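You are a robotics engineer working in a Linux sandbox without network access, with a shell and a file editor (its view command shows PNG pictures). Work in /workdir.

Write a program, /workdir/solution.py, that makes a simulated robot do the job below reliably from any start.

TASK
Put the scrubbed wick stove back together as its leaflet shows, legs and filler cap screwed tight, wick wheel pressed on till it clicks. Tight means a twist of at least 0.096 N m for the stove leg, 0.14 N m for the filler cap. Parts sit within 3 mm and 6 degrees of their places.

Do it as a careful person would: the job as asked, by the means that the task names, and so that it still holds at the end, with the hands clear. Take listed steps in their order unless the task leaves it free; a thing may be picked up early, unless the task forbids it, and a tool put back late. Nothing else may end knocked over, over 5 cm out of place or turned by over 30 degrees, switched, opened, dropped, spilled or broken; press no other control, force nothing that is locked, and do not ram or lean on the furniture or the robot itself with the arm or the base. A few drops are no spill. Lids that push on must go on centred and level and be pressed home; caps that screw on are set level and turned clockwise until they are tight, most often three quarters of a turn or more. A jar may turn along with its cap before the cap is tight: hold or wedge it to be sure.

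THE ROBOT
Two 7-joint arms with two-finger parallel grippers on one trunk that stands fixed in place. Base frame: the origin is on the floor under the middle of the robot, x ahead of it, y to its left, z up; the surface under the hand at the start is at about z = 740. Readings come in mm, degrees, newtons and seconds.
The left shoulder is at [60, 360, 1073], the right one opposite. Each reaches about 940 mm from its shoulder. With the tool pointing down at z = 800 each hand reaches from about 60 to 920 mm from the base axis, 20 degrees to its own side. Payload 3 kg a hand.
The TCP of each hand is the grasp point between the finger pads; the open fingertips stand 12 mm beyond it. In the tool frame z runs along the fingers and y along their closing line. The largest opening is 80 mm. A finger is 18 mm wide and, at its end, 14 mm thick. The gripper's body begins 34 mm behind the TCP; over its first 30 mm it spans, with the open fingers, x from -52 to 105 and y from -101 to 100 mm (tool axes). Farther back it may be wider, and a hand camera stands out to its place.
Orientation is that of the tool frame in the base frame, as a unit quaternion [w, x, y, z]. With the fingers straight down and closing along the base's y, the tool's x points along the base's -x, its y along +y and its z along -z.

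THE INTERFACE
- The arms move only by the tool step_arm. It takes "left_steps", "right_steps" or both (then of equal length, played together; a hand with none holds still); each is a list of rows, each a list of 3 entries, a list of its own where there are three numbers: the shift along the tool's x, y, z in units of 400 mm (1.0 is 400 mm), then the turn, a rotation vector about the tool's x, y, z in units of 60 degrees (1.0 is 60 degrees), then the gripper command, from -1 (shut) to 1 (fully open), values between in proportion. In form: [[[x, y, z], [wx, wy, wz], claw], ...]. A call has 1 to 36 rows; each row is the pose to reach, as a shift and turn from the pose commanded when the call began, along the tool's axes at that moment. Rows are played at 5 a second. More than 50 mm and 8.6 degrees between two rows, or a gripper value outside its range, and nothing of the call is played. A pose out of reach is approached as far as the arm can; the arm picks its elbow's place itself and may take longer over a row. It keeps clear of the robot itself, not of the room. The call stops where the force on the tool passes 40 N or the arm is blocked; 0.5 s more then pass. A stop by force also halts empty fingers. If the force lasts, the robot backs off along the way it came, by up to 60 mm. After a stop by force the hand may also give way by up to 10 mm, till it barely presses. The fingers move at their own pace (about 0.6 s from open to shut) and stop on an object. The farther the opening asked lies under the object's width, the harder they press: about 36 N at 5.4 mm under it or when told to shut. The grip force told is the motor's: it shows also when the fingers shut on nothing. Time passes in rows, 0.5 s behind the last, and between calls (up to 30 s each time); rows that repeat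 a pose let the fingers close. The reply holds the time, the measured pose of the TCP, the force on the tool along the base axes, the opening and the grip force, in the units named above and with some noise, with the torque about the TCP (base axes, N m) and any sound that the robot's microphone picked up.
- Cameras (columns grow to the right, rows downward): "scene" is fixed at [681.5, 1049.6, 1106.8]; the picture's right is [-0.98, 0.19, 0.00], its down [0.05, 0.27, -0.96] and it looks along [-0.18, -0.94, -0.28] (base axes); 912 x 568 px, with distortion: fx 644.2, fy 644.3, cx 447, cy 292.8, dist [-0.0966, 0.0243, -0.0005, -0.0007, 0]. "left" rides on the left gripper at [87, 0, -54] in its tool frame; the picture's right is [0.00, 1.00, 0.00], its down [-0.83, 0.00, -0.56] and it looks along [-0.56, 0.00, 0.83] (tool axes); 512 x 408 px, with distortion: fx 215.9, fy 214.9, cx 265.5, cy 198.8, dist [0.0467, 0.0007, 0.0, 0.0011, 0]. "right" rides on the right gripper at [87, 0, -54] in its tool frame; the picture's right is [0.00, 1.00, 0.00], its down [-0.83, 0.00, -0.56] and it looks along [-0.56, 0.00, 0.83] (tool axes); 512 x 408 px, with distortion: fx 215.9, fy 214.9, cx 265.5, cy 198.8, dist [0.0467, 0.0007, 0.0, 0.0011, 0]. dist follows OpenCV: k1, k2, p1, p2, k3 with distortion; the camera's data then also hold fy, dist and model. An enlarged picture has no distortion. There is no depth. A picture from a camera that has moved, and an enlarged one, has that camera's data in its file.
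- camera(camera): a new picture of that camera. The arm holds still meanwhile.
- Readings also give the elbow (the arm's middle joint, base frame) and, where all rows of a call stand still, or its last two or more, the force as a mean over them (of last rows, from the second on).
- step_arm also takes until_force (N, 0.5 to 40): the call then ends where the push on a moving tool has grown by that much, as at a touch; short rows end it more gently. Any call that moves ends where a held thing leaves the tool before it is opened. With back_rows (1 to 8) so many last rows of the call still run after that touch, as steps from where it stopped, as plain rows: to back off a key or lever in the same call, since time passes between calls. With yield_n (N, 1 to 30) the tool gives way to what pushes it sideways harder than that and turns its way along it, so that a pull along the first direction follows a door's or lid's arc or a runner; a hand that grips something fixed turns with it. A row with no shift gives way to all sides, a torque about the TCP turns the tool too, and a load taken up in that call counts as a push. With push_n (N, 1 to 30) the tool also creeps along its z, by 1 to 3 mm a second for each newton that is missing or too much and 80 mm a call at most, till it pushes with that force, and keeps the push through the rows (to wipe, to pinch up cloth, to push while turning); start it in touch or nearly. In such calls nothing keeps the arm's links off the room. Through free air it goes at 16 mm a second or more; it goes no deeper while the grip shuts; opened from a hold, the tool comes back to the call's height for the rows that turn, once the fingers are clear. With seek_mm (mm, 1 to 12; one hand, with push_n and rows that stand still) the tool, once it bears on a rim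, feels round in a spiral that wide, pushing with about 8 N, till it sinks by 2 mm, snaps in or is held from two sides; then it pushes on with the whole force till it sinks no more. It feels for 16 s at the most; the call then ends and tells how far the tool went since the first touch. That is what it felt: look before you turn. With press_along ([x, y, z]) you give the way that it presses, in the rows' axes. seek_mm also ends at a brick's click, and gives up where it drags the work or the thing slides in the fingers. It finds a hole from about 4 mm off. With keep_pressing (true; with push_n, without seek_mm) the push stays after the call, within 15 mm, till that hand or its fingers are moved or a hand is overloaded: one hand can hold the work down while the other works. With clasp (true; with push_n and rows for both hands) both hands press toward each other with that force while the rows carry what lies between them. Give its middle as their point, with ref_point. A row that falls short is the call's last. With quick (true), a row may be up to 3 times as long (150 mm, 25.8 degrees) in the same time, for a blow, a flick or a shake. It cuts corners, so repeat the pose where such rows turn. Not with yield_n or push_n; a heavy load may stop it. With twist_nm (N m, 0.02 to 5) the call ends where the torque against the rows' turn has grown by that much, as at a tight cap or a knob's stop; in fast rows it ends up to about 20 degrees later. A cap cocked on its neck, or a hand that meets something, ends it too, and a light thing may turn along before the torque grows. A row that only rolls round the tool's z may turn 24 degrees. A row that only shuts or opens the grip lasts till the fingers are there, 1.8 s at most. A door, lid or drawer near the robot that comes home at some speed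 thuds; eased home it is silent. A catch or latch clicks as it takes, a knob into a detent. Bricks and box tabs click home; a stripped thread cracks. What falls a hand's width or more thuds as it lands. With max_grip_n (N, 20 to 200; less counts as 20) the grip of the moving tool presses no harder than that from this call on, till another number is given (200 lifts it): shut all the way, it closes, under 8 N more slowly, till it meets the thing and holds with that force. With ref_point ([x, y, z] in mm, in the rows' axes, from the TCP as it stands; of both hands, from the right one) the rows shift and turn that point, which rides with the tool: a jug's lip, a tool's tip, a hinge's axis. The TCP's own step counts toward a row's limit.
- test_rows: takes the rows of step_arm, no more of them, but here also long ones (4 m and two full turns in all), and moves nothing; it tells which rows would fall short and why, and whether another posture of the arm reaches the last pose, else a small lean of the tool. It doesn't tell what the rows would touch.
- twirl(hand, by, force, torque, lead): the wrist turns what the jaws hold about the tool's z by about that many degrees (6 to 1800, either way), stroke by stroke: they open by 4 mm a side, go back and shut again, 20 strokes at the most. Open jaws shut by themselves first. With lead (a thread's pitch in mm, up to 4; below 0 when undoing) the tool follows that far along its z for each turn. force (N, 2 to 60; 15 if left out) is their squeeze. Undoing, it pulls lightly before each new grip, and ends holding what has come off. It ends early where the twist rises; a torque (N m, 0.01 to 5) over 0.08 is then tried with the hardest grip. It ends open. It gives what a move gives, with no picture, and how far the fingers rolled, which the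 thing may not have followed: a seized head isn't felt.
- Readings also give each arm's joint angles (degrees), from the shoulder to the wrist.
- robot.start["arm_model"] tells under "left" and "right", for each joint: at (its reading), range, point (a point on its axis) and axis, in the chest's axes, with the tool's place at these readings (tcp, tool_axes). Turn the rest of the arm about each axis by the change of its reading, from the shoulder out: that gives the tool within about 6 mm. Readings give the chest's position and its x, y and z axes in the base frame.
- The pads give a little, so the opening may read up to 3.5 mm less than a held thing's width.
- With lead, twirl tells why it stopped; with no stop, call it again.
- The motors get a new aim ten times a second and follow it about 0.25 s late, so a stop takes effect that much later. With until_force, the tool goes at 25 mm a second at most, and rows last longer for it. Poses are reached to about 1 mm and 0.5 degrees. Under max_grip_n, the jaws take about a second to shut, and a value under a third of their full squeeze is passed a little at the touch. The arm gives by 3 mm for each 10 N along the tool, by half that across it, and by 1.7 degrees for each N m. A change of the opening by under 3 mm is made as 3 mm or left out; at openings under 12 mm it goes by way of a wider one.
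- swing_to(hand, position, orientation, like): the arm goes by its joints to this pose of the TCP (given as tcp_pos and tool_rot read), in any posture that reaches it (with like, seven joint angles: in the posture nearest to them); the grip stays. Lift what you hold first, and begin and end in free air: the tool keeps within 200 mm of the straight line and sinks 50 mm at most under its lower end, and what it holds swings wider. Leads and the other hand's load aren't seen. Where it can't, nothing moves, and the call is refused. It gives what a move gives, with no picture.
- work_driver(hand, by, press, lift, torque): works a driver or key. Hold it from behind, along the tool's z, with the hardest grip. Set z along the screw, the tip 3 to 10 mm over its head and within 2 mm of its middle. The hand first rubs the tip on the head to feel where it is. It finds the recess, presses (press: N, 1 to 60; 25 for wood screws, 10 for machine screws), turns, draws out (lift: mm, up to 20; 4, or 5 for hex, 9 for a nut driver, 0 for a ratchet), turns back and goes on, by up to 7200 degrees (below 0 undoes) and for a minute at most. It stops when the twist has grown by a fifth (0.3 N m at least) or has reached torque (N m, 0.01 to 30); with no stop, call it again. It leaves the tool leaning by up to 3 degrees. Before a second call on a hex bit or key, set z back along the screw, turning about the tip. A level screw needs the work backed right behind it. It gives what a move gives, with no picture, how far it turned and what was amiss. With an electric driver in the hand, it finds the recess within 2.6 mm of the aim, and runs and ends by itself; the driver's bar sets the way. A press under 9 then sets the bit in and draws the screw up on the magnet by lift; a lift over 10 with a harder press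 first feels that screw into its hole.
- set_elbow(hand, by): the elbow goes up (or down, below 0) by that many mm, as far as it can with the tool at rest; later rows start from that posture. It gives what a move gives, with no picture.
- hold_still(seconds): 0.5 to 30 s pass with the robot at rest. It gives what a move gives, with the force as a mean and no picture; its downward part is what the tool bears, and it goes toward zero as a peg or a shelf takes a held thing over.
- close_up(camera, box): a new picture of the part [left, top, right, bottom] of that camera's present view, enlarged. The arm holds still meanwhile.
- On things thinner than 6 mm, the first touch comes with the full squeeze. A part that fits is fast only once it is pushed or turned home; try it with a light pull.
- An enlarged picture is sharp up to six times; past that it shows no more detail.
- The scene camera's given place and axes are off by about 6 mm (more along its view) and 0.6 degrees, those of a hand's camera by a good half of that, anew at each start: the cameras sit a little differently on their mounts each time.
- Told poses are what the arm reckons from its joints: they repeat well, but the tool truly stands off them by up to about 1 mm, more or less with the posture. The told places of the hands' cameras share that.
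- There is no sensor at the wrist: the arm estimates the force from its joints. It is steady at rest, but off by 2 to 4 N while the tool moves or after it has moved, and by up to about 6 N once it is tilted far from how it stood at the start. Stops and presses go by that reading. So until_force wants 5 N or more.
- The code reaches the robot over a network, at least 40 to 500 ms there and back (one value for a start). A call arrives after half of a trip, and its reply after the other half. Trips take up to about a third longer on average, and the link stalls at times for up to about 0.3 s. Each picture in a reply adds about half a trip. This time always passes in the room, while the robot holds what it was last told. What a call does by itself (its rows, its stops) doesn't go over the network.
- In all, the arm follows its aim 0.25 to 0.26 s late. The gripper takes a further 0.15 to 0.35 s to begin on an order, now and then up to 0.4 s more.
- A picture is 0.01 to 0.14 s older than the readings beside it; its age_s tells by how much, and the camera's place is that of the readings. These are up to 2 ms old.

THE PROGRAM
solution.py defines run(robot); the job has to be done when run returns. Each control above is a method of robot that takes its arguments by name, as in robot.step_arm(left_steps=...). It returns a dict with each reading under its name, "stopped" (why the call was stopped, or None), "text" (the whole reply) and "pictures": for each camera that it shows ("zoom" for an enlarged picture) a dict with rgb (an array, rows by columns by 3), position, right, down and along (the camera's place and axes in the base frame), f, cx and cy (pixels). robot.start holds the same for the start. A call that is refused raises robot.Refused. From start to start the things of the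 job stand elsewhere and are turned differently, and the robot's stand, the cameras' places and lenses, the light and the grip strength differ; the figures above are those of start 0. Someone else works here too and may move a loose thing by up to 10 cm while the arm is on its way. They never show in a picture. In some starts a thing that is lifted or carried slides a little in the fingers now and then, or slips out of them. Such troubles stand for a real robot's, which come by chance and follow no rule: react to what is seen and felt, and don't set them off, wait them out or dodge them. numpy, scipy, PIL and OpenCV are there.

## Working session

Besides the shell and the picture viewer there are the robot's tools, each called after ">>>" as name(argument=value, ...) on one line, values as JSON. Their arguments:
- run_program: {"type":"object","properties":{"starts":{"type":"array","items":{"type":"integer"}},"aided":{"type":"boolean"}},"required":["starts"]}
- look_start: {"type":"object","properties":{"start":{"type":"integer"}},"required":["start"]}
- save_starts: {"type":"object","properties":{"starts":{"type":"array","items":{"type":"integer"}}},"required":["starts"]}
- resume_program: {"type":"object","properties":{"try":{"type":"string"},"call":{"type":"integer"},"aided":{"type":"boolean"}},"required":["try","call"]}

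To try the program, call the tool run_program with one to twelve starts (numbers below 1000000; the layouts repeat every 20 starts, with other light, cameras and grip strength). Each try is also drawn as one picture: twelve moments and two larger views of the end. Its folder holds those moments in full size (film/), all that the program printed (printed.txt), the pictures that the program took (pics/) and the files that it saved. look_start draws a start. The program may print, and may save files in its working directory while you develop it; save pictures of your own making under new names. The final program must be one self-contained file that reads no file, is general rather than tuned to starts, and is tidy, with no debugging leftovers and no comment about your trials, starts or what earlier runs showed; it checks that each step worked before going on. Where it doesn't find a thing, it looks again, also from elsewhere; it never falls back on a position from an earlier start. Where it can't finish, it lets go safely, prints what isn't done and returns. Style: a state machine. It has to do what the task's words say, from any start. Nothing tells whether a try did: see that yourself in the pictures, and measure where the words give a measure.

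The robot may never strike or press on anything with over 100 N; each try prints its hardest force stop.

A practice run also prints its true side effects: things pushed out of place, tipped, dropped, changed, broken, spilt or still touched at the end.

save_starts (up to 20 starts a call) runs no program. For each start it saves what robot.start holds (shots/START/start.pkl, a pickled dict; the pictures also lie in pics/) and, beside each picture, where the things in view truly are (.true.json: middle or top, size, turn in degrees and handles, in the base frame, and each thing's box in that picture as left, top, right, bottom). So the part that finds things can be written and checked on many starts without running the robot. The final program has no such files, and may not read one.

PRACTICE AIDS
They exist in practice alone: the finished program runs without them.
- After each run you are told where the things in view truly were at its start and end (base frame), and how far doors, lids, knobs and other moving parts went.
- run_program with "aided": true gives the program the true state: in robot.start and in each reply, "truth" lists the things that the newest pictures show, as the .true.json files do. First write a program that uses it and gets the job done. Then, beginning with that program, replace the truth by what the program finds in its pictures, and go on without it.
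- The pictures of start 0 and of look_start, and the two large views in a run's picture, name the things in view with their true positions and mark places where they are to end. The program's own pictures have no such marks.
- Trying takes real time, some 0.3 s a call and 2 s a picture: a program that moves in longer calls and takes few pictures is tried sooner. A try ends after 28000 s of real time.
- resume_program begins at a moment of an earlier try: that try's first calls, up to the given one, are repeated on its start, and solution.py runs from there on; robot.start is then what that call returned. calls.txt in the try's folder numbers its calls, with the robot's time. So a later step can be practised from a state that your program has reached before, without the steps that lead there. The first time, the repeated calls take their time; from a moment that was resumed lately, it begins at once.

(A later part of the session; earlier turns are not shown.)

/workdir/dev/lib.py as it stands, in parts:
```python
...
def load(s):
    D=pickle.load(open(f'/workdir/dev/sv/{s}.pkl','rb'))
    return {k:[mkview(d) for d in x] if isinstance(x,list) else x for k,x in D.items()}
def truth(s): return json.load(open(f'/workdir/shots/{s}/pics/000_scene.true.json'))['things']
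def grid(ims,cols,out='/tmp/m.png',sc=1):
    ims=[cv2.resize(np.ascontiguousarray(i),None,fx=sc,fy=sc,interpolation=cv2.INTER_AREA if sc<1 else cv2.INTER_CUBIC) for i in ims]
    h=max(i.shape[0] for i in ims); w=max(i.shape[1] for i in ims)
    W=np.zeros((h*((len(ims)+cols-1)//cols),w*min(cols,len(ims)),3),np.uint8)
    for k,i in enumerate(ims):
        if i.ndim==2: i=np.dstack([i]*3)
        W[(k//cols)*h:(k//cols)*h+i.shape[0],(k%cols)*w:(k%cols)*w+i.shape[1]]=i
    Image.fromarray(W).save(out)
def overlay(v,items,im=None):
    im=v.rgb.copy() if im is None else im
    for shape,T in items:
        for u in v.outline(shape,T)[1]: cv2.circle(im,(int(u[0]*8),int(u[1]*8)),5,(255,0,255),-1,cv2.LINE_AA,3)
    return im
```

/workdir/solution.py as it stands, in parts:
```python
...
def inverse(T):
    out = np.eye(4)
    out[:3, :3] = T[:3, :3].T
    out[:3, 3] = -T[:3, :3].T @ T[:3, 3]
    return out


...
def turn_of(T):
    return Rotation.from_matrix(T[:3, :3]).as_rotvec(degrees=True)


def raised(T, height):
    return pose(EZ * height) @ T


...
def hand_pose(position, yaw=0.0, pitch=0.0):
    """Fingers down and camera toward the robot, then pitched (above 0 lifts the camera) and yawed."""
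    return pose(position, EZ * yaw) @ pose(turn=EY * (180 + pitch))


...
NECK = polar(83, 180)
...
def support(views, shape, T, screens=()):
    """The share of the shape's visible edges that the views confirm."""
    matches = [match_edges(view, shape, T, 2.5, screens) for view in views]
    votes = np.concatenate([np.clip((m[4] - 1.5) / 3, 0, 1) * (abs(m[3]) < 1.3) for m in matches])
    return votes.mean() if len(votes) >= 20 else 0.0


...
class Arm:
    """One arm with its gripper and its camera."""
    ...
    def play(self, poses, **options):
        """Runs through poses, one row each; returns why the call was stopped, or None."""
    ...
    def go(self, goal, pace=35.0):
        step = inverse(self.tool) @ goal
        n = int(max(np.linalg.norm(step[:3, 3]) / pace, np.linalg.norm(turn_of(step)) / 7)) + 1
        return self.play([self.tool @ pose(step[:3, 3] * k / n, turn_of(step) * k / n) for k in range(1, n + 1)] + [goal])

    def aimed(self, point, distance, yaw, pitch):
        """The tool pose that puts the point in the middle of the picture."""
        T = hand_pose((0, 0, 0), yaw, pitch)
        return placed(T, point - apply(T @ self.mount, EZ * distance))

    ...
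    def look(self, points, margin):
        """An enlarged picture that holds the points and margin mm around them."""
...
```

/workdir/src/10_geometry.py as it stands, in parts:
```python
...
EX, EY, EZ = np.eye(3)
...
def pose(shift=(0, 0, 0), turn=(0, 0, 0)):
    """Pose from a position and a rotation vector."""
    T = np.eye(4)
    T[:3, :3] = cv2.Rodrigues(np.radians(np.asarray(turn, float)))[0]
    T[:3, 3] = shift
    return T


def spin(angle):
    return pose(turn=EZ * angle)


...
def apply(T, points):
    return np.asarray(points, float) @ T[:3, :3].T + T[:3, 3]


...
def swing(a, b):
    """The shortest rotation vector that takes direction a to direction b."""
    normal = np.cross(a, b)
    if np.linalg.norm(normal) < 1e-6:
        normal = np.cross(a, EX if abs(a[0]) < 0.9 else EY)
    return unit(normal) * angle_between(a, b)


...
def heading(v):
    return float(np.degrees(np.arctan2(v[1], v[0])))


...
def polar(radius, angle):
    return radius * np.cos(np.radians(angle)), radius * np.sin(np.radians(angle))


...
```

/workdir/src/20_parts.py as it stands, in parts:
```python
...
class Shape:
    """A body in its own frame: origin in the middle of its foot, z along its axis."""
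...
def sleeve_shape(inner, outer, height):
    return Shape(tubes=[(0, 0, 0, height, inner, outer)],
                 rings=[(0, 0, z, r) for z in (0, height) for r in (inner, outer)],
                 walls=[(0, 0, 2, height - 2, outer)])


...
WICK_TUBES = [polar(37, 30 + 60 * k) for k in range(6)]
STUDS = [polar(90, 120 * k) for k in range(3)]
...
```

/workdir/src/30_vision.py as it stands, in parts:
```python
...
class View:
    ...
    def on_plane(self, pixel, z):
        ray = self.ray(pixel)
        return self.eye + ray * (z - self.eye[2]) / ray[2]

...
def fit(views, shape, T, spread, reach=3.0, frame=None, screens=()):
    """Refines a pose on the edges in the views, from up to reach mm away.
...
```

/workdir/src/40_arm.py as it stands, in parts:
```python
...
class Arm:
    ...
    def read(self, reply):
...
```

View /workdir/start0/pics/000_scene.png

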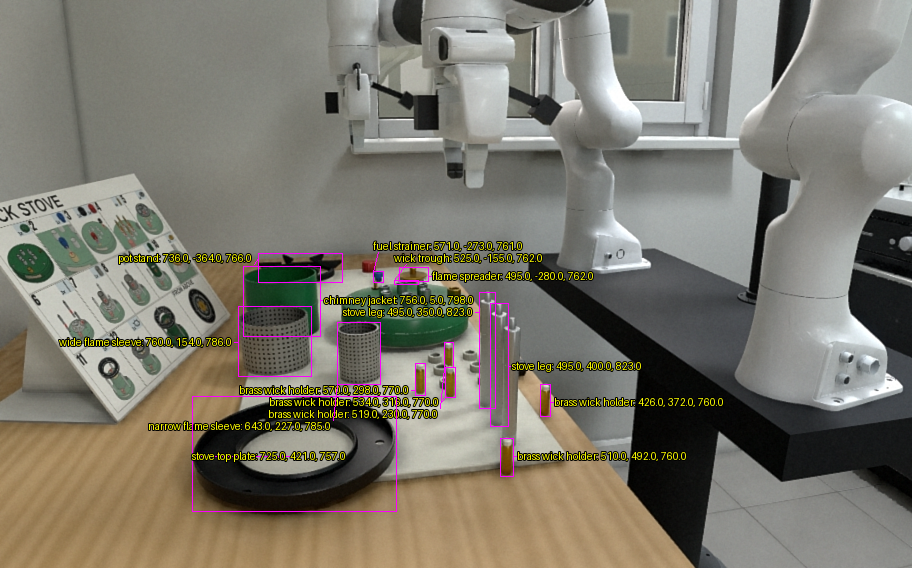

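```bash
cd /workdir && cat > /tmp/a.py <<'E'
exec(open('/workdir/dev/lib.py').read())
D=load(0)
grid([v.rgb for v in D['surveyleft']+D['surveyright']],2,'/tmp/m.png',1.4)
for t in truth(0): print(t)
print(D['tankleft'])
E
python3 /tmp/a.py; cat dev/meas.py; cat dev/t3.py | head -60; ls runs/009_start11 runs/009_start11/*/ | head -60
```

```text
{'name': 'brass wick holder', 'centre': [534.0, 316.0, 770.0], 'size': [12.0, 12.0, 40.0], 'yaw': -107.0, 'tilt': 0, 'foot_top_z': [750.0, 790.0], 'box': [445, 367, 455, 397]}
{'name': 'brass wick holder', 'centre': [570.0, 298.0, 770.0], 'size': [12.0, 12.0, 40.0], 'yaw': 176.0, 'tilt': 0, 'foot_top_z': [750.0, 790.0], 'box': [415, 363, 425, 395]}
{'name': 'brass wick holder', 'centre': [510.0, 492.0, 760.0], 'size': [12.0, 12.0, 40.0], 'yaw': -1.0, 'tilt': 0, 'foot_top_z': [740.0, 780.0], 'box': [500, 438, 513, 476]}
{'name': 'brass wick holder', 'centre': [458.0, 196.0, 770.0], 'size': [12.0, 12.0, 40.0], 'yaw': 116.0, 'tilt': 0, 'foot_top_z': [750.0, 790.0]}
{'name': 'brass wick holder', 'centre': [426.0, 372.0, 760.0], 'size': [12.0, 12.0, 40.0], 'yaw': 0.0, 'tilt': 0, 'foot_top_z': [740.0, 780.0], 'box': [540, 384, 550, 416]}
{'name': 'brass wick holder', 'centre': [519.0, 230.0, 770.0], 'size': [12.0, 12.0, 40.0], 'yaw': -107.0, 'tilt': 0, 'foot_top_z': [750.0, 790.0], 'box': [444, 342, 453, 367]}
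{'name': 'wick trough', 'centre': [525.0, -155.0, 762.0], 'size': [129.0, 129.0, 24.0], 'yaw': -90.0, 'tilt': 0, 'foot_top_z': [750.0, 774.0], 'box': [394, 280, 418, 284]}
{'name': 'narrow flame sleeve', 'centre': [643.0, 227.0, 785.0], 'size': [57.0, 57.0, 70.0], 'yaw': -118.0, 'tilt': 0, 'foot_top_z': [750.0, 820.0], 'box': [337, 322, 380, 384]}
{'name': 'wide flame sleeve', 'centre': [760.0, 154.0, 786.0], 'size': [98.0, 98.0, 72.0], 'yaw': -113.0, 'tilt': 0, 'foot_top_z': [750.0, 822.0], 'box': [238, 306, 311, 376]}
{'name': 'chimney jacket', 'centre': [756.0, 5.0, 798.0], 'size': [119.0, 119.0, 96.0], 'yaw': 93.0, 'tilt': 0, 'foot_top_z': [750.0, 846.0], 'box': [243, 266, 320, 336]}
{'name': 'flame spreader', 'centre': [495.0, -280.0, 762.0], 'size': [62.0, 62.0, 25.0], 'yaw': -90.0, 'tilt': 0, 'foot_top_z': [750.0, 775.0], 'box': [399, 267, 428, 281]}
{'name': 'stove top plate', 'centre': [725.0, 421.0, 757.0], 'size': [215.0, 215.0, 15.0], 'yaw': 89.0, 'tilt': 0, 'foot_top_z': [750.0, 765.0], 'box': [192, 396, 396, 511]}
{'name': 'pot stand', 'centre': [736.0, -364.0, 766.0], 'size': [184.0, 162.0, 32.0], 'yaw': -4.0, 'tilt': 0, 'foot_top_z': [750.0, 782.0], 'box': [258, 253, 342, 282]}
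{'name': 'fuel strainer', 'centre': [571.0, -273.0, 761.0], 'size': [22.0, 21.0, 22.0], 'yaw': -128.0, 'tilt': 0, 'foot_top_z': [750.0, 771.0], 'box': [373, 271, 383, 282]}
{'name': 'stove leg', 'centre': [495.0, 350.0, 823.0], 'size': [18.0, 18.0, 146.0], 'yaw': -90.0, 'tilt': 0, 'foot_top_z': [750.0, 896.0], 'box': [479, 292, 495, 408]}
{'name': 'stove leg', 'centre': [495.0, 400.0, 823.0], 'size': [18.0, 18.0, 146.0], 'yaw': -90.0, 'tilt': 0, 'foot_top_z': [750.0, 896.0], 'box': [490, 303, 508, 426]}
[[  1.    -0.     0.   554.77]
 [  0.     1.    -0.    45.48]
 [ -0.     0.     1.   749.37]
 [  0.     0.     0.     1.  ]]
import sys; sys.path.insert(0,'/workdir/dev')
import numpy as np, cv2, pickle
from scipy.spatial.transform import Rotation as Rot
from PIL import Image
def rv(w): return cv2.Rodrigues(np.radians(np.asarray(w,float)))[0]
class V:
    def __init__(s,pic):
        s.rgb=pic['rgb']; s.img=cv2.GaussianBlur(pic['rgb'].astype(np.float32),(0,0),0.8)
        s.A0=np.array([pic['right'],pic['down'],pic['along']]).T; u,_,vt=np.linalg.svd(s.A0); s.A0=u@vt
        s.p0=np.array(pic['position'],float); s.f=pic['f']; s.c=np.array([pic['cx'],pic['cy']]); s.hand=pic.get('hand')
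    def pose(s,m):
        return s.p0+s.A0@m[:3], s.A0@rv(m[3:])
    def proj(s,P,m):
        p,A=s.pose(m); q=(P-p)@A
        return s.f*q[:,:2]/q[:,2:]+s.c
def samples(shape,eye,n=48):
    """shape: rings (x,y,z,r), walls (x,y,z0,z1,r), solids (x,y,z0,z1,ri,ro), lines"""
    P=[];T=[]
    for x,y,z,r in shape.get('rings',[]):
        a=np.arange(n)*2*np.pi/n
        P.append(np.stack([x+r*np.cos(a),y+r*np.sin(a),z+0*a],1)); T.append(np.stack([-np.sin(a),np.cos(a),0*a],1))
    for x,y,z0,z1,r in shape.get('walls',[]):
        d=np.hypot(eye[0]-x,eye[1]-y); b=np.arctan2(eye[1]-y,eye[0]-x); h=np.arccos(min(r/d,.999))
        z=z0+(z1-z0)*(np.arange(8)+.5)/8
        for a in (b-h,b+h):
            P.append(np.stack([x+r*np.cos(a)+0*z,y+r*np.sin(a)+0*z,z],1)); T.append(np.tile([0,0,1.],(8,1)))
    for a,b in shape.get('lines',[]):
        a=np.array(a,float);b=np.array(b,float);t=(np.arange(8)[:,None]+.5)/8
        P.append(a+(b-a)*t); T.append(np.tile((b-a)/np.linalg.norm(b-a),(8,1)))
    return np.vstack(P),np.vstack(T)
def visible(shape,P,eye):
    ok=np.ones(len(P),bool); D=eye-P
    for x,y,z0,z1,ri,ro in shape.get('solids',[]):
        e=0.25
        dz=np.where(abs(D[:,2])<1e-6,1e-6,D[:,2]); ta=(z0+e-P[:,2])/dz; tb=(z1-e-P[:,2])/dz
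        t0=np.clip(np.minimum(ta,tb),0,1); t1=np.clip(np.maximum(ta,tb),0,1)
        q=P[:,:2]-[x,y]; d=D[:,:2]; tm=np.clip(-(q*d).sum(1)/((d*d).sum(1)+1e-9),t0,t1)
        rr=lambda t: np.linalg.norm(q+d*t[:,None],axis=1)
        ok&=~((t1>t0)&(rr(tm)<ro-e)&(np.maximum(rr(t0),rr(t1))>(ri+e if ri>0 else -1)))
    return ok
def edges(v,uv,nrm,rng):
    s=np.arange(-rng-1,rng+1.01,0.5); tg=nrm[:,::-1]*[-1,1]
    prof=0
    for k in (-1.5,0,1.5):
        g=(uv[:,None]+nrm[:,None]*s[None,:,None]+k*tg[:,None]).astype(np.float32)
        prof=prof+cv2.remap(v.img,g[...,0],g[...,1],cv2.INTER_LINEAR,borderMode=cv2.BORDER_REPLICATE)/3
    d=np.linalg.norm(prof[:,2:]-prof[:,:-2],axis=2); s=s[1:-1]
    pk=(d[:,1:-1]>=d[:,2:])&(d[:,1:-1]>d[:,:-2])
    sc=pk*np.sqrt(d[:,1:-1])*np.exp(-.5*(s[1:-1]/(0.6*rng))**2)
    i=sc.argmax(1)+1; k=np.arange(len(uv)); a,b,c=d[k,i-1],d[k,i],d[k,i+1]
    off=s[i]+0.5*np.clip(.5*(a-c)/np.minimum(a-2*b+c,-1e-6),-.5,.5)
    return off,b*(sc.max(1)>0)
def fit(views,fn,x0,sig,ranges=(8,6,4,3,2,2),thr=3,verbose=True):
    """x0 dict; fn(x)->(shape,R,t,mount)"""
    keys=[k for k in x0 if sig.get(k,0)>0]; x=dict(x0)
    def pts(x):
        sh,R,t,m=fn(x); out=[]
        for v in views:
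            eye=R.T@(v.pose(m)[0]-t); P,T=samples(sh,eye)
            out.append((v.proj(P@R.T+t,m),P,T,eye))
        return out,sh,R,t,m
    for rng in ranges:
        o,sh,R,t,m=pts(x); obs=[]
        for v,(uv,P,T,eye) in zip(views,o):
            tg=v.proj((P+.1*T)@R.T+t,m)-uv; tg/=np.linalg.norm(tg,axis=1)[:,None]+1e-12; n=tg[:,::-1]*[1,-1]
            ok=visible(sh,P,eye)&(uv[:,0]>4)&(uv[:,1]>4)&(uv[:,0]<v.img.shape[1]-5)&(uv[:,1]<v.img.shape[0]-5)
            off,st=edges(v,uv,n,rng); obs.append((ok&(st>thr),n,uv+n*off[:,None],ok,uv))
        def res(x):
            return np.concatenate([((q[0]-e)*n).sum(1)[ok] for q,(ok,n,e,_,_) in zip(pts(x)[0],obs)])
        r0=res(x); J=np.stack([(res({**x,k:x[k]+.01})-r0)/.01 for k in keys],1)
        pr=np.array([1/sig[k] for k in keys]); d0=np.array([x[k]-x0[k] for k in keys]); dx=np.zeros(len(keys))
        for it in range(8):
            r=r0+J@dx; w=1/(1+(r/max(.5,rng/5))**2)
            H=(J*w[:,None]).T@J+np.diag(pr**2); dx=-np.linalg.solve(H,(J*w[:,None]).T@r0+pr**2*d0)
        for k,d in zip(keys,dx): x[k]+=d
    r=r0+J@dx; sd=np.sqrt(np.diag(np.linalg.inv(H)))
    if verbose: print('n',len(r),'med',np.median(abs(r)).round(2),' '.join(f'{k}={x[k]:.2f}' for k,s in zip(keys,sd)))
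    return x,obs
def draw(views,obs,out='/tmp/m.png',cols=3,sc=1.2):
    ims=[]
    for v,(ok,n,e,vis,uv) in zip(views,obs):
        im=cv2.resize(v.rgb,None,fx=sc,fy=sc,interpolation=cv2.INTER_CUBIC)
        for u,o in zip(uv[vis],ok[vis]): cv2.circle(im,tuple(int(round(((a+.5)*sc-.5)*8)) for a in u),7,(255,0,255) if o else (0,255,255),-1,cv2.LINE_AA,3)
        ims.append(im)
    while len(ims)%cols: ims.append(ims[0]*0)
    Image.fromarray(np.vstack([np.hstack(ims[i:i+cols]) for i in range(0,len(ims),cols)])).save(out)
MK=['m0','m1','m2','m3','m4','m5']
def pol(r,a): return r*np.cos(np.radians(a)),r*np.sin(np.radians(a))
from meas import *
D=pickle.load(open('d6.pkl','rb')); M=pickle.load(open('m6.pkl','rb'))
mt={'left':np.array([M['tankL'][k] for k in MK]),'right':np.array([M['tankR'][k] for k in MK])}
ALLV=[];ALLO=[]
def go(tag,shape,x,fixed=('z',),ranges=(12,10,8,6,4,3),first=('x','y'),show=(0,1,2),r2=(6,4,3,3,2,2)):
    vs=[V(p) for p in D[tag]]; m=mt[vs[0].hand]
    x={'yaw':0,**x}
    fn=lambda x:(shape(x),rv([0,0,x['yaw']]),np.array([x['x'],x['y'],x['z']]),m)
    print(tag,end=' ')
    if first: x,obs=fit(vs,fn,x,{k:10 for k in first},ranges=ranges,verbose=False)
    x,obs=fit(vs,fn,x,{k:3 for k in x if k not in fixed},ranges=r2)
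    for i in show: ALLV.append(vs[i]); ALLO.append(obs[i])
    return x
def tank(x):
    rings=[];walls=[];sol=[(0,0,-50,0,0,100)]
    for k in range(3):
        c=pol(x['Rs'],120*k); rings+=[(*c,x['zs'],x['rs']-.6)]; walls.append((*c,1,x['zs']-1,x['rs'])); rings.append((*c,x['z0'],x['rs'])); sol.append((*c,x['z0'],x['zs'],0,x['rs']))
    c=pol(x['Rw'],x['aw']); rings+=[(*c,x['zw'],x['rw']-.8)]; walls.append((*c,6,x['zw']-2,x['rw']))
    rings+=[(0,0,x['ze'],x['re'])]
    return dict(rings=rings,walls=walls,solids=sol)
if __name__=='__main__':
    t=M['tankL']
    go('tankL',tank,dict(x=t['x'],y=t['y'],z=800,yaw=t['yaw'],Rs=88,zs=12,rs=3,z0=0,Rw=83,aw=-60,zw=18,rw=3,ze=-5,re=104),fixed=('x','y','z','yaw'),first=('Rs','Rw','aw','re'),show=(1,3,5))
    t=M['tankR']
    go('tankR',tank,dict(x=t['x'],y=t['y'],z=800,yaw=t['yaw'],Rs=88,zs=12,rs=3,z0=0,Rw=83,aw=-60,zw=18,rw=3,ze=-5,re=104),fixed=('x','y','z','yaw'),first=('Rs','Rw','aw','re'),show=())
    def trough(x):
        rings=[(0,0,x['z1'],x['r1']),(0,0,x['zh'],x['rh']),(0,0,x['zh'],x['rhi']),(0,0,x['zl'],x['rl']),(0,0,x['zl'],x['rli'])]+[(*pol(37,30+60*k),x['zf'],x['ro']) for k in range(6)]
        return dict(rings=rings,walls=[(0,0,x['zf'],x['zh']-3,x['rw'])],solids=[(0,0,0,x['zh'],x['rhi'],x['rw']),(0,0,0,x['zl'],x['rli'],x['rl'])])
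    go('trough',trough,dict(x=525,y=-155,z=750,z1=3,r1=64.5,zh=24,rh=22,rhi=19,zl=11,rl=53,rli=51,zf=3,ro=6.5,rw=24.5))
    def spr(x):
        return dict(rings=[(0,0,x['z1'],x['r1']),(0,0,x['z0'],x['r1']),(0,0,x['zk'],x['rk']-.7)],walls=[(0,0,x['z1'],x['zk'],x['rk'])],solids=[(0,0,x['z0'],x['z1'],0,x['r1']),(0,0,x['z1'],x['zk'],0,x['rk'])])
    go('spreader',spr,dict(x=495,y=-280,z=750,z0=7,z1=9,r1=31,zk=25,rk=7),fixed=('z','yaw'))
    draw(ALLV,ALLO,sc=1.1)
runs/009_start11:
calls.txt
data.pkl
film
film.png
pics
printed.txt
solution.py

runs/009_start11/film/:
00_0s.png
01_7s.png
02_13s.png
03_18s.png
04_25s.png
05_32s.png
06_32s.png
07_38s.png
08_43s.png
09_50s.png
10_56s.png
11_59s.png

runs/009_start11/pics/:
000_left.json
000_left.png
000_right.json
000_right.png
000_scene.json
000_scene.png
007_zoom.json
007_zoom.png
008_zoom.json
008_zoom.png
011_zoom.json
011_zoom.png
013_zoom.json
013_zoom.png
016_zoom.json
016_zoom.png
019_zoom.json
019_zoom.png
021_zoom.json
021_zoom.png
024_zoom.json
024_zoom.png
028_zoom.json
028_zoom.png
030_zoom.json
030_zoom.png
033_zoom.json
033_zoom.png
036_zoom.json
036_zoom.png
038_zoom.json
038_zoom.png
041_zoom.json
041_zoom.png
```

View /tmp/m.png

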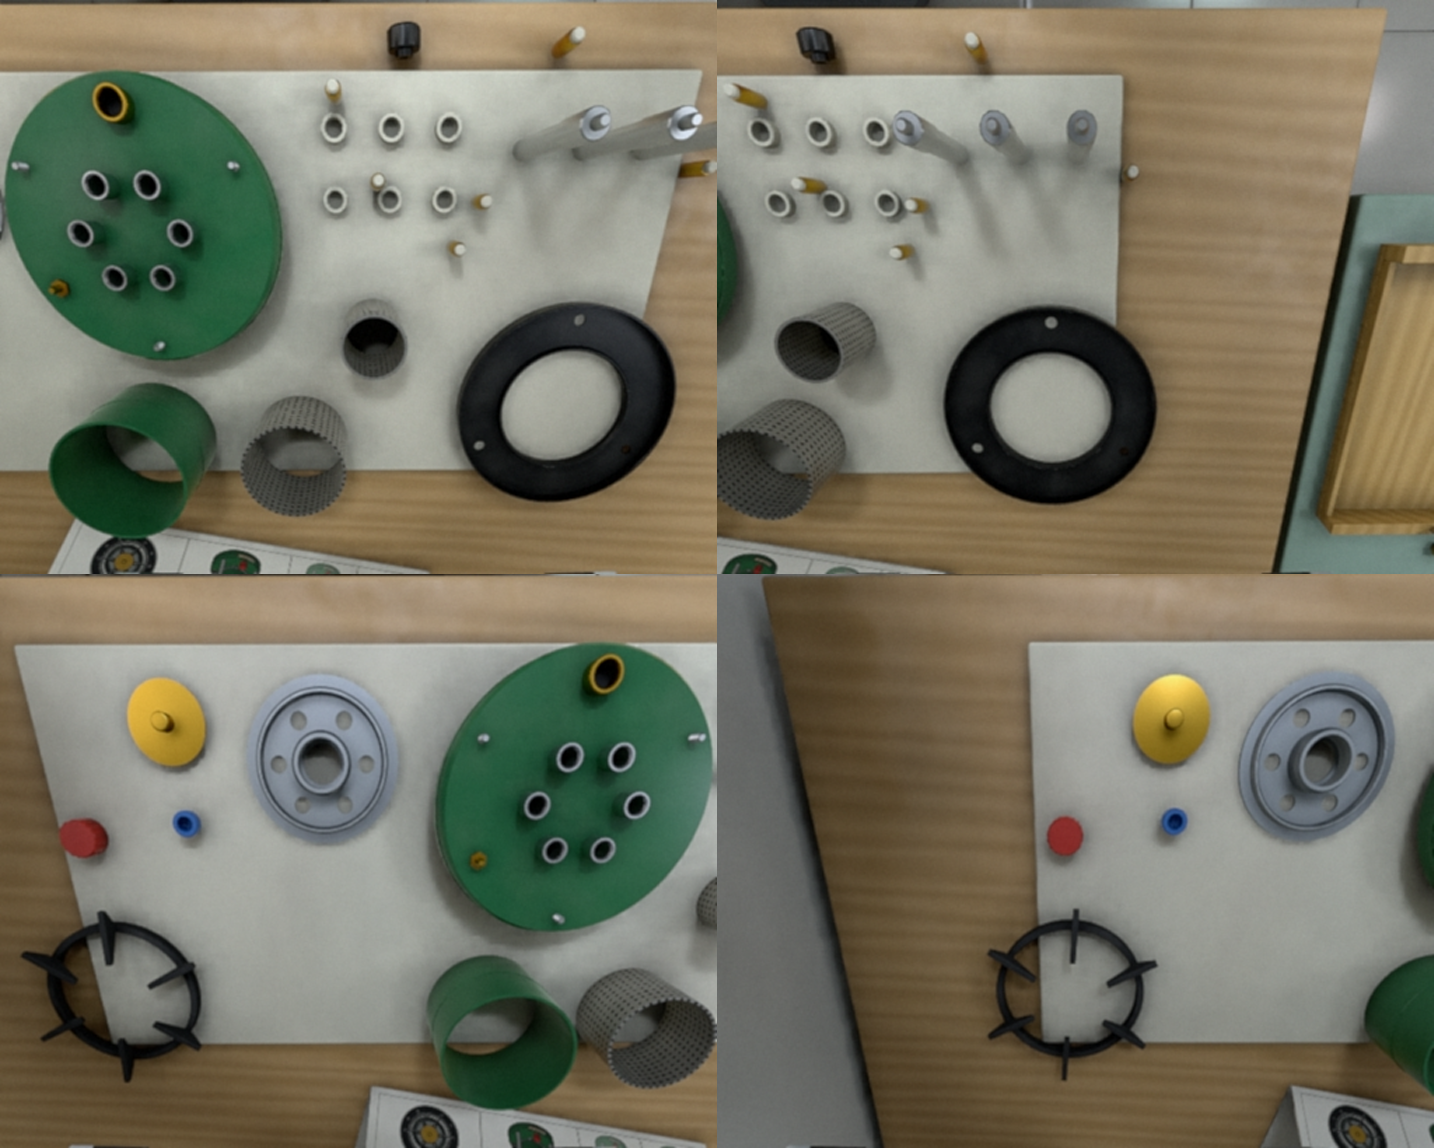

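```bash
cd /workdir && cat > /tmp/a.py <<'E'
exec(open('/workdir/dev/lib.py').read())
D=pickle.load(open('dev/d6.pkl','rb'))
print({k:len(v) for k,v in D.items()})
ims=[]
for k in D:
    if k.startswith('tank') or k in ('trough',): continue
    ims+= [D[k][0]['rgb'],D[k][-1]['rgb']]
grid(ims,6,'/tmp/m.png',0.62)
E
python3 /tmp/a.py; cat dev/t4.py | head -50; tail -30 runs/009_start11/calls.txt | cut -c1-200 | head -8
```

```text
{'grip': 6, 'tankL': 7, 'plate': 3, 'leg': 3, 'wheel': 3, 'tankR': 7, 'trough': 3, 'spreader': 3, 'strainer': 3, 'cap': 3, 'stand': 3, 'jacket': 3}
from t3 import *
def st(x):
    return dict(rings=[(0,0,x['zt'],x['r']-.8),(0,0,x['zt'],x['ri']),(0,0,x['zc'],x['r']),(0,0,0,x['rb']-.8)],walls=[(0,0,x['zc'],x['zt']-1,x['r']),(0,0,1,x['zc'],x['rb'])],solids=[(0,0,x['zc'],x['zt'],x['ri'],x['r']),(0,0,0,x['zc'],0,x['rb'])])
go('strainer',st,dict(x=571,y=-272.3,z=750,zt=21.5,r=10.7,ri=7,zc=12,rb=7.5),fixed=('z','yaw'),show=(0,1))
def cap(x):
    return dict(rings=[(0,0,x['zt'],x['r1']),(0,0,0,x['r0'])],walls=[(0,0,2,x['zt']-2,x['r'])],solids=[(0,0,0,x['zt'],0,x['r1'])])
go('cap',cap,dict(x=584,y=-378,z=750,zt=24,r=15.5,r1=14.5,r0=15),fixed=('z','yaw'),ranges=(60,40,30,20,10,6,4),show=(0,1))
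def stand(x):
    L=[]
    for k in range(6):
        R=rv([0,0,60*k])
        for s in (-1,1): L.append((R@[x['ra'],s*x['w'],x['za']],R@[x['rb'],s*x['w'],x['za']]))
    return dict(rings=[(0,0,x['zt'],x['r']),(0,0,x['zt'],x['ri']),(0,0,0,x['r']),(0,0,0,x['ri'])],lines=L,solids=[(0,0,0,x['zt'],x['ri'],x['r'])])
go('stand',stand,dict(x=736,y=-363.3,z=750,yaw=-4,zt=10,r=76,ri=68,ra=40,rb=90,w=2.5,za=32),fixed=('z','ra','rb'),show=(0,2))
def tube(x):
    return dict(rings=[(0,0,x['zt'],x['r']),(0,0,x['zt'],x['ri']),(0,0,0,x['r']),(0,0,0,x['ri'])],walls=[(0,0,0,x['zt'],x['r'])],solids=[(0,0,0,x['zt'],x['ri'],x['r'])])
go('jacket',tube,dict(x=756,y=5.7,z=750,zt=96,r=59,ri=56.5),fixed=('z','yaw'),show=(1,))
def plate(x):
    return dict(rings=[(0,0,x['zt'],x['r']),(0,0,0,x['r']),(0,0,x['zl'],x['ri']),(0,0,0,x['ri'])]+[(*pol(90,120*k),x['zf'],x['rh']) for k in range(3)],solids=[(0,0,0,x['zt'],x['r']-2.5,x['r']),(0,0,0,x['zl'],x['ri'],x['ri']+3),(0,0,0,1,x['ri'],x['r'])])
go('plate',plate,dict(x=724,y=421.5,z=750,yaw=59,zt=15,r=107.5,ri=62,zl=8,zf=2,rh=5),fixed=('z',),first=('x','y','yaw'),show=(1,))
def leg(x):
    return dict(rings=[(0,0,x['zt'],x['rp']-1.2),(0,0,x['zs'],x['r']-.8),(0,0,x['zs'],x['rp'])],walls=[(0,0,x['zs'],x['zt']-3,x['rp']),(0,0,100,x['zs']-1,x['r'])],solids=[(0,0,0,x['zs'],0,x['r']),(0,0,x['zs'],x['zt']-2,0,x['rp'])])
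go('leg',leg,dict(x=494,y=400.5,z=750,zt=146,zs=135,r=9,rp=3.8),fixed=('z','yaw'),show=(1,2))
vs=[V(p) for p in D['wheel']]
for v in vs[1:]: ALLV.append(v); ALLO.append((np.zeros(0,bool),0,0,np.zeros(0,bool),np.zeros((0,2))))
draw(ALLV,ALLO,sc=.9,cols=4)
4 6.9 s step_arm
5 9.6 s step_arm
6 10.0 s close_up
7 10.5 s close_up
8 12.9 s step_arm
9 13.4 s close_up
10 17.7 s step_arm
11 18.1 s close_up
```

View /tmp/m.png

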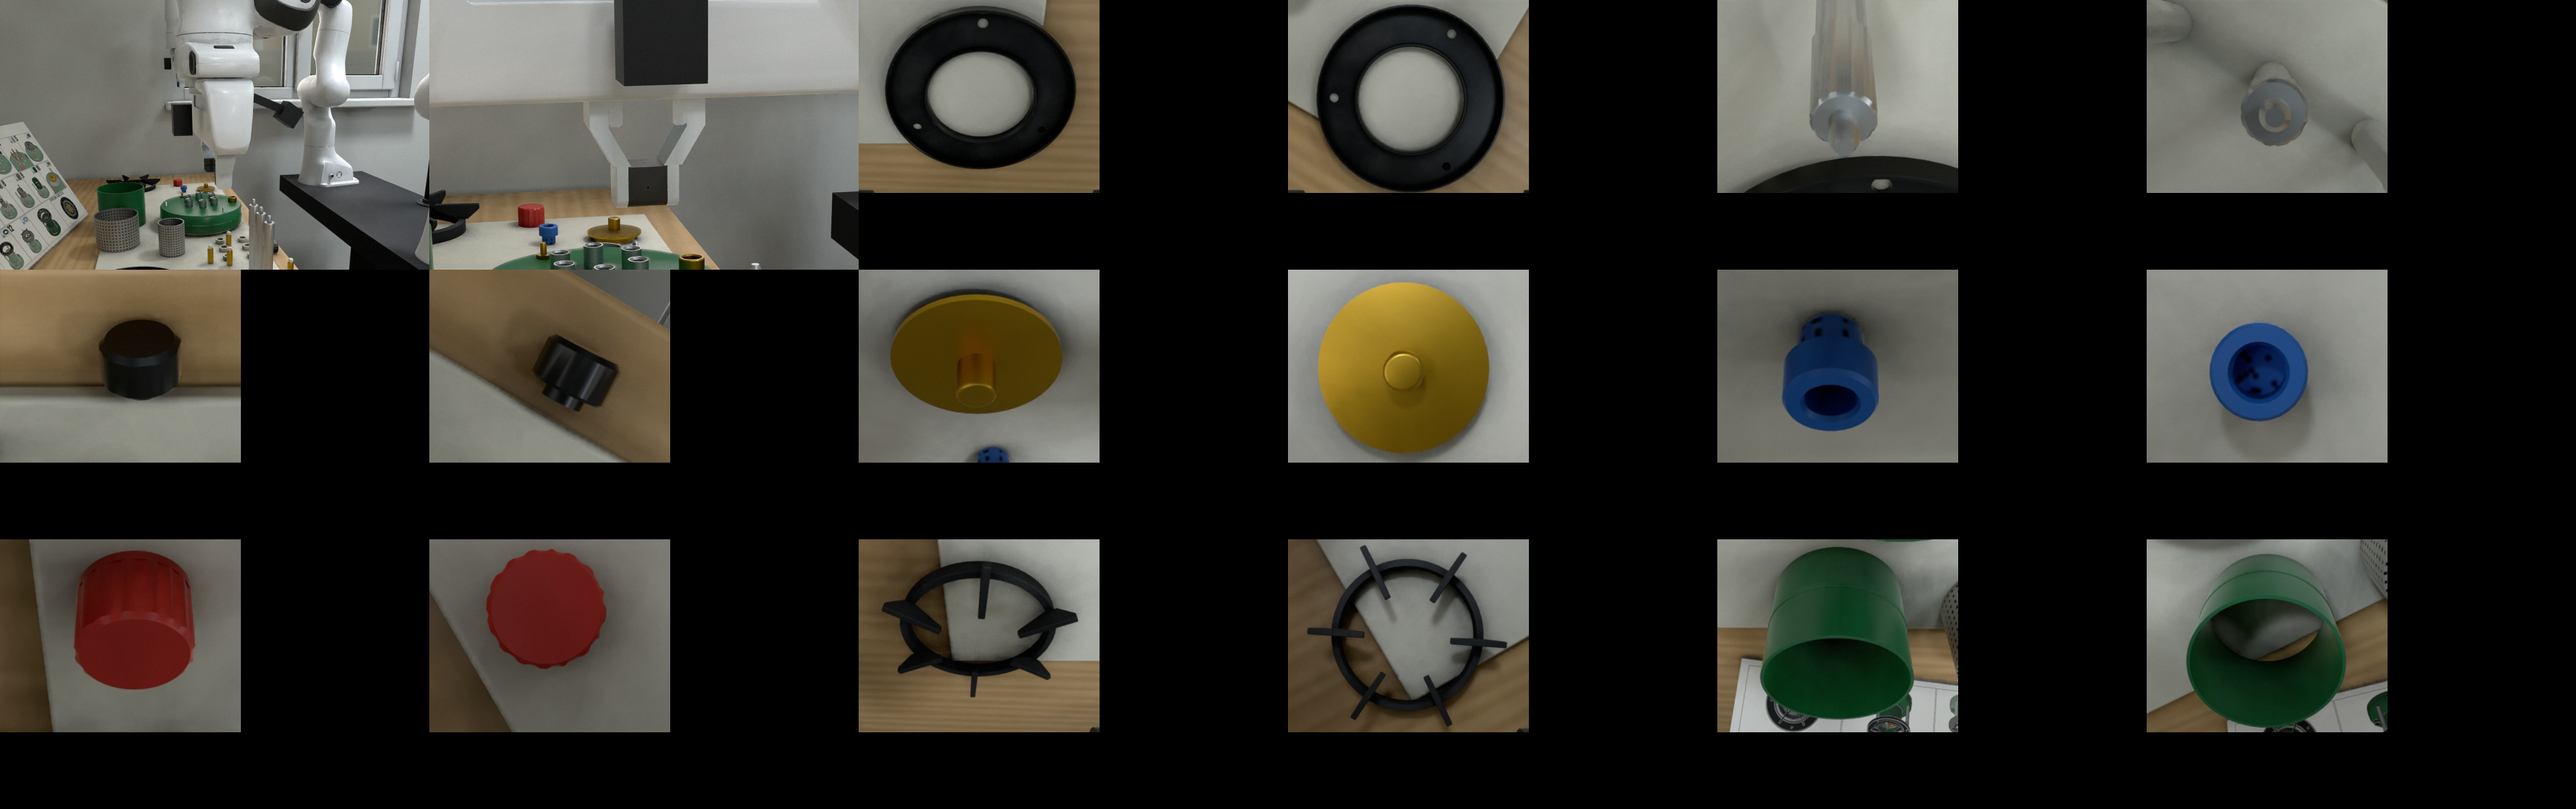

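```bash
cd /workdir && cat >> src/20_parts.py <<'E'

STRAINER = Shape(
    tubes=[(0, 0, 0, 11.6, 0, 7.4), (0, 0, 11.6, 22.3, 6.7, 10.73)],
    rings=[(0, 0, 22.3, 6.7), (0, 0, 21.5, 10.7), (0, 0, 11.6, 10.7), (0, 0, 0.3, 7)],
    walls=[(0, 0, 12, 21, 10.73), (0, 0, 1, 11, 7.4)])
WHEEL = Shape(
    tubes=[(0, 0, 0, 4.5, 0, 6.8), (0, 0, 4.5, 18, 0, 12.8), (0, 0, 18, 19.5, 0, 11)],
    rings=[(0, 0, 19.5, 11), (0, 0, 18, 12.8), (0, 0, 4.5, 12.8), (0, 0, 0, 6.8)],
    walls=[(0, 0, 5, 17.5, 12.8), (0, 0, 0.5, 4, 6.8)])
CAP = Shape(
    tubes=[(0, 0, 0, 23, 0, 15.55), (0, 0, 23, 24, 0, 14.7)],
    rings=[(0, 0, 24, 14.7), (0, 0, 0, 15.3)], walls=[(0, 0, 2, 22, 15.7)])
HOLDER = Shape(
    tubes=[(0, 0, 0, 34, 0, 6), (0, 0, 34, 40, 0, 4.2)],
    rings=[(0, 0, 40, 4.2), (0, 0, 34, 6), (0, 0, 0, 6)], walls=[(0, 0, 1, 33, 6)])
TROUGH = Shape(
    tubes=[(0, 0, 0, 4.3, 19, 64.2), (0, 0, 0, 12.5, 51.6, 53.4), (0, 0, 0, 14, 19, 24.3), (0, 0, 0, 24.4, 18.9, 21.9)],
    rings=[(0, 0, 4.3, 64.2), (0, 0, 12.5, 51.6), (0, 0, 12.5, 53.4), (0, 0, 24.4, 18.9), (0, 0, 24.4, 21.9)]
    + [(*c, 4.4, 6.9) for c in WICK_TUBES])
LEG = Shape(
    tubes=[(0, 0, 0, 135.2, 0, 8.94), (0, 0, 135.2, 146, 0, 3.86)],
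    rings=[(0, 0, 135.2, 8.3), (0, 0, 135.2, 3.86), (0, 0, 146, 2.7)],
    walls=[(0, 0, 100, 134, 8.94), (0, 0, 136, 143, 3.86)])
NARROW_SLEEVE = sleeve_shape(26, 28.5, 70)
WIDE_SLEEVE = sleeve_shape(46.5, 49, 72)
JACKET = sleeve_shape(56.4, 58.9, 96.3)
SPREADER = Shape(
    tubes=[(0, 0, 0, 7.6, 0, 24), (0, 0, 7.6, 10, 0, 31), (0, 0, 10, 25, 0, 7)],
    rings=[(0, 0, 7.6, 31), (0, 0, 10, 31), (0, 0, 25, 6.3)], walls=[(0, 0, 11, 24, 7)])
PLATE = Shape(
    tubes=[(0, 0, 0, 2.7, 61.25, 106.8), (0, 0, 0, 14.6, 104.3, 106.8), (0, 0, 0, 7, 61.25, 64)],
    rings=[(0, 0, z, 106.8) for z in (0, 14.6)] + [(0, 0, z, 61.25) for z in (0, 7)] + [(*c, 2.7, 4.9) for c in STUDS])
STAND = Shape(
    tubes=[(0, 0, 0, 14.6, 68, 74.5)]
    + [(*polar(r, 60 * k), 14.6, 32, 0, 4) for k in range(6) for r in range(41, 92, 7)],
    rings=[(0, 0, z, r) for z in (0, 14.6) for r in (68, 74.5)],
    lines=[apply(spin(60 * k), [(40, y, 32), (90, y, 32)]) for k in range(6) for y in (-3, 3)])
E
cat > /tmp/a.py <<'E'
exec(open('/workdir/dev/lib.py').read())
D=load(0)
L,R=D['surveyleft'],D['surveyright']
c=R[1].on_plane((1065/1.4-512,835/1.4-410),774); print(c)
T=fit(R,CAP,pose(c-EZ*24),(5,5,.1,.1,.1,.1),3); print('cap',T[:3,3])
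c=L[0].on_plane((404/1.4,38/1.4),753); print(c)
W=pose(c,swing(EZ,-EX))@pose(-EZ*10)
W=fit(L,WHEEL,W,(5,5,1,15,15,15),4); print('wheel',W,apply(W,EZ*11))
grid([overlay(L[0],[(WHEEL,W)])[0:100,240:340],overlay(L[1],[(WHEEL,W)])[0:100,20:120]],2,sc=4)
print(D['tankright'][:3,3],heading(D['tankright'][:3,0]),heading(D['tankleft'][:3,0]))
E
python3 /tmp/a.py
```

```text
[ 581.76 -365.55  774.  ]
cap [ 582.99 -366.07  750.  ]
[420.74 250.17 753.  ]
wheel [[ -0.03  -0.04  -1.   432.29]
 [  0.16   0.99  -0.05 250.32]
 [  0.99  -0.16  -0.02 752.84]
 [  0.     0.     0.     1.  ]] [421.3  249.79 752.58]
[555.1   45.47 749.51] 0.023959962825279627 0.12137270954137433
```

View /tmp/m.png

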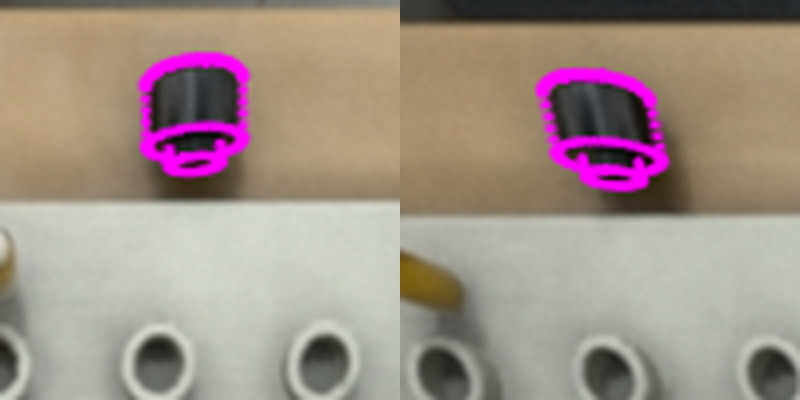

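```bash
cd /workdir && cat > dev/exp_head.py <<'E'

import pickle, base64
np.set_printoptions(precision=2,suppress=True,linewidth=170)
SAVED=[]
def keep(tag,v):
    SAVED.append((tag,dict(rgb=v.rgb,f=v.focal,cx=v.centre[0],cy=v.centre[1],tool=v.tool,mount=v.mount,opening=v.opening)))
    pickle.dump(SAVED,open('views.pkl','wb')); return v
def claw(w): return float(np.clip(w/40-1,-1,1))
def say(a,tag):
    r=a.reply; s=a.side
    extra=[l for l in r['text'].split('\n') if not l.startswith(('left','right','t:','chest'))]
    print(f"{tag}: t{r['t']:.0f} p{a.tool[:3,3]} F{a.force} M{r[s+'_moment']} w{a.opening} g{r[s+'_grasp_force']} stop={r['stopped']}",' | '.join(extra)[:400])
def travel(a,goal,z=1000):
    h=max(z,goal[2,3])
    if a.tool[2,3]<h-3: a.go(raised(a.tool,h-a.tool[2,3]))
    a.go(raised(goal,h-goal[2,3]))
    if goal[2,3]<h-1: a.go(goal)
def locate(a,shape,T,tag,spread=(4,4,1,1,1,.1),d=190,z=1000):
    c=apply(T,EZ*shape.height/2); vs=[]
    for k,(yaw,pitch) in enumerate(((0,25),(0,-5))):
        H=a.aimed(c,d+shape.radius*1.2,yaw,pitch)
        travel(a,H,z) if k==0 else a.go(H)
        vs.append(keep(tag,a.look(c,max(shape.radius,min(shape.height/2,60))*1.3+8)))
    T=fit(vs,shape,T,spread,3); print(tag,'at',T[:3,3],T[:3,2],round(support(vs,shape,T),2)); return T
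def pick(a,G,width,tag,up=60,**o):
    a.claw=claw(width); a.go(raised(G,up)); a.go(raised(G,15)); a.play([raised(G,8),G,G],until_force=12); say(a,tag+' down')
    a.claw=-1.0; a.play([G]*3,**o); say(a,tag+' shut'); got=a.tool.copy()
    a.go(raised(G,up),20); return got
def inhand(a,shape,B,tag):
    T=a.tool@B; v=keep(tag+' held',a.look(apply(T,[(0,0,0),(0,0,shape.height)]),shape.radius+10))
    F=fit([v],shape,T,(2,1,1,1,3,.1),2,frame=a.tool)
    B2=inverse(a.tool)@F; d=B2@inverse(B); print(tag,'in hand',d[:3,3],turn_of(d),round(support([v],shape,F),2),'w',a.opening); return B2
def seat(a,shape,B,S,tag,depth,force=6,z=1000):
    G=S@inverse(B); travel(a,raised(G,10),z); keep(tag+' over',a.look(S[:3,3],max(30,shape.radius+10))); say(a,tag+' over')
    a.play([raised(G,10-k) for k in np.arange(2,depth+10.1,2)],until_force=force); say(a,tag+' in'); print('   foot',(a.tool@B)[:3,3]-TK[:3,3])
def release(a,width,tag,c,m=40):
    a.claw=claw(width); a.play([a.tool]*3); say(a,tag+' open'); a.go(raised(a.tool,50),20); keep(tag+' after',a.look(c,m))
def setup(robot):
    if 'left' not in robot.start['pictures']:
        robot.start['pictures']={s:dict(rgb=np.zeros((408,512,3)),f=215.9,cx=265.5,cy=198.8,dist=[.0467]) for s in('left','right')}
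    L,R=Arm(robot,'left'),Arm(robot,'right'); L.mount,R.mount=ML,MR
    return L,R
def on(xy,z,yaw=0): return TK@pose((*xy,z),EZ*yaw)
E
python3 - <<'E'
exec(open('/workdir/dev/lib.py').read())
D=load(0)
open('/workdir/dev/exp_head.py','a').write(f"ML=np.array({D['surveyleft'][0].mount.tolist()})\nMR=np.array({D['surveyright'][0].mount.tolist()})\nTK=pose((555,45.4,749.5))\n")
E
cat > dev/exp1.py <<'E'
def run(robot):
    L,R=setup(robot)
    L.go(hand_pose((450,480,1100)))
    T=locate(R,STRAINER,pose((571,-273,750)),'strainer')
    G=pick(R,hand_pose(T[:3,3]+EZ*24),40,'strainer'); B=inhand(R,STRAINER,inverse(G)@T,'strainer')
    seat(R,STRAINER,B,on(NECK,66),'strainer',20); release(R,34,'strainer',apply(TK,(*NECK,70)))
    T=locate(R,CAP,pose((583,-366,750)),'cap')
    G=pick(R,hand_pose(T[:3,3]+EZ*20),50,'cap'); B=inhand(R,CAP,inverse(G)@T,'cap')
    seat(R,CAP,B,on(NECK,78),'cap',30)
    keep('cap set',R.look(apply(TK,(*NECK,70)),40))
    for k in range(3):
        r=R.read(robot.twirl(hand='right',by=720,force=15,torque=0.2,lead=2.0)); say(R,'twirl'); print(r['text'])
        keep('cap set',R.look(apply(TK,(*NECK,70)),40))
        break
    R.claw=claw(50); R.go(raised(R.tool,60)); keep('cap after',R.look(apply(TK,(*NECK,70)),40))
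E
cat src/[1-4]0_*.py dev/exp_head.py dev/exp1.py > solution.py
```

```text
(no output)
```

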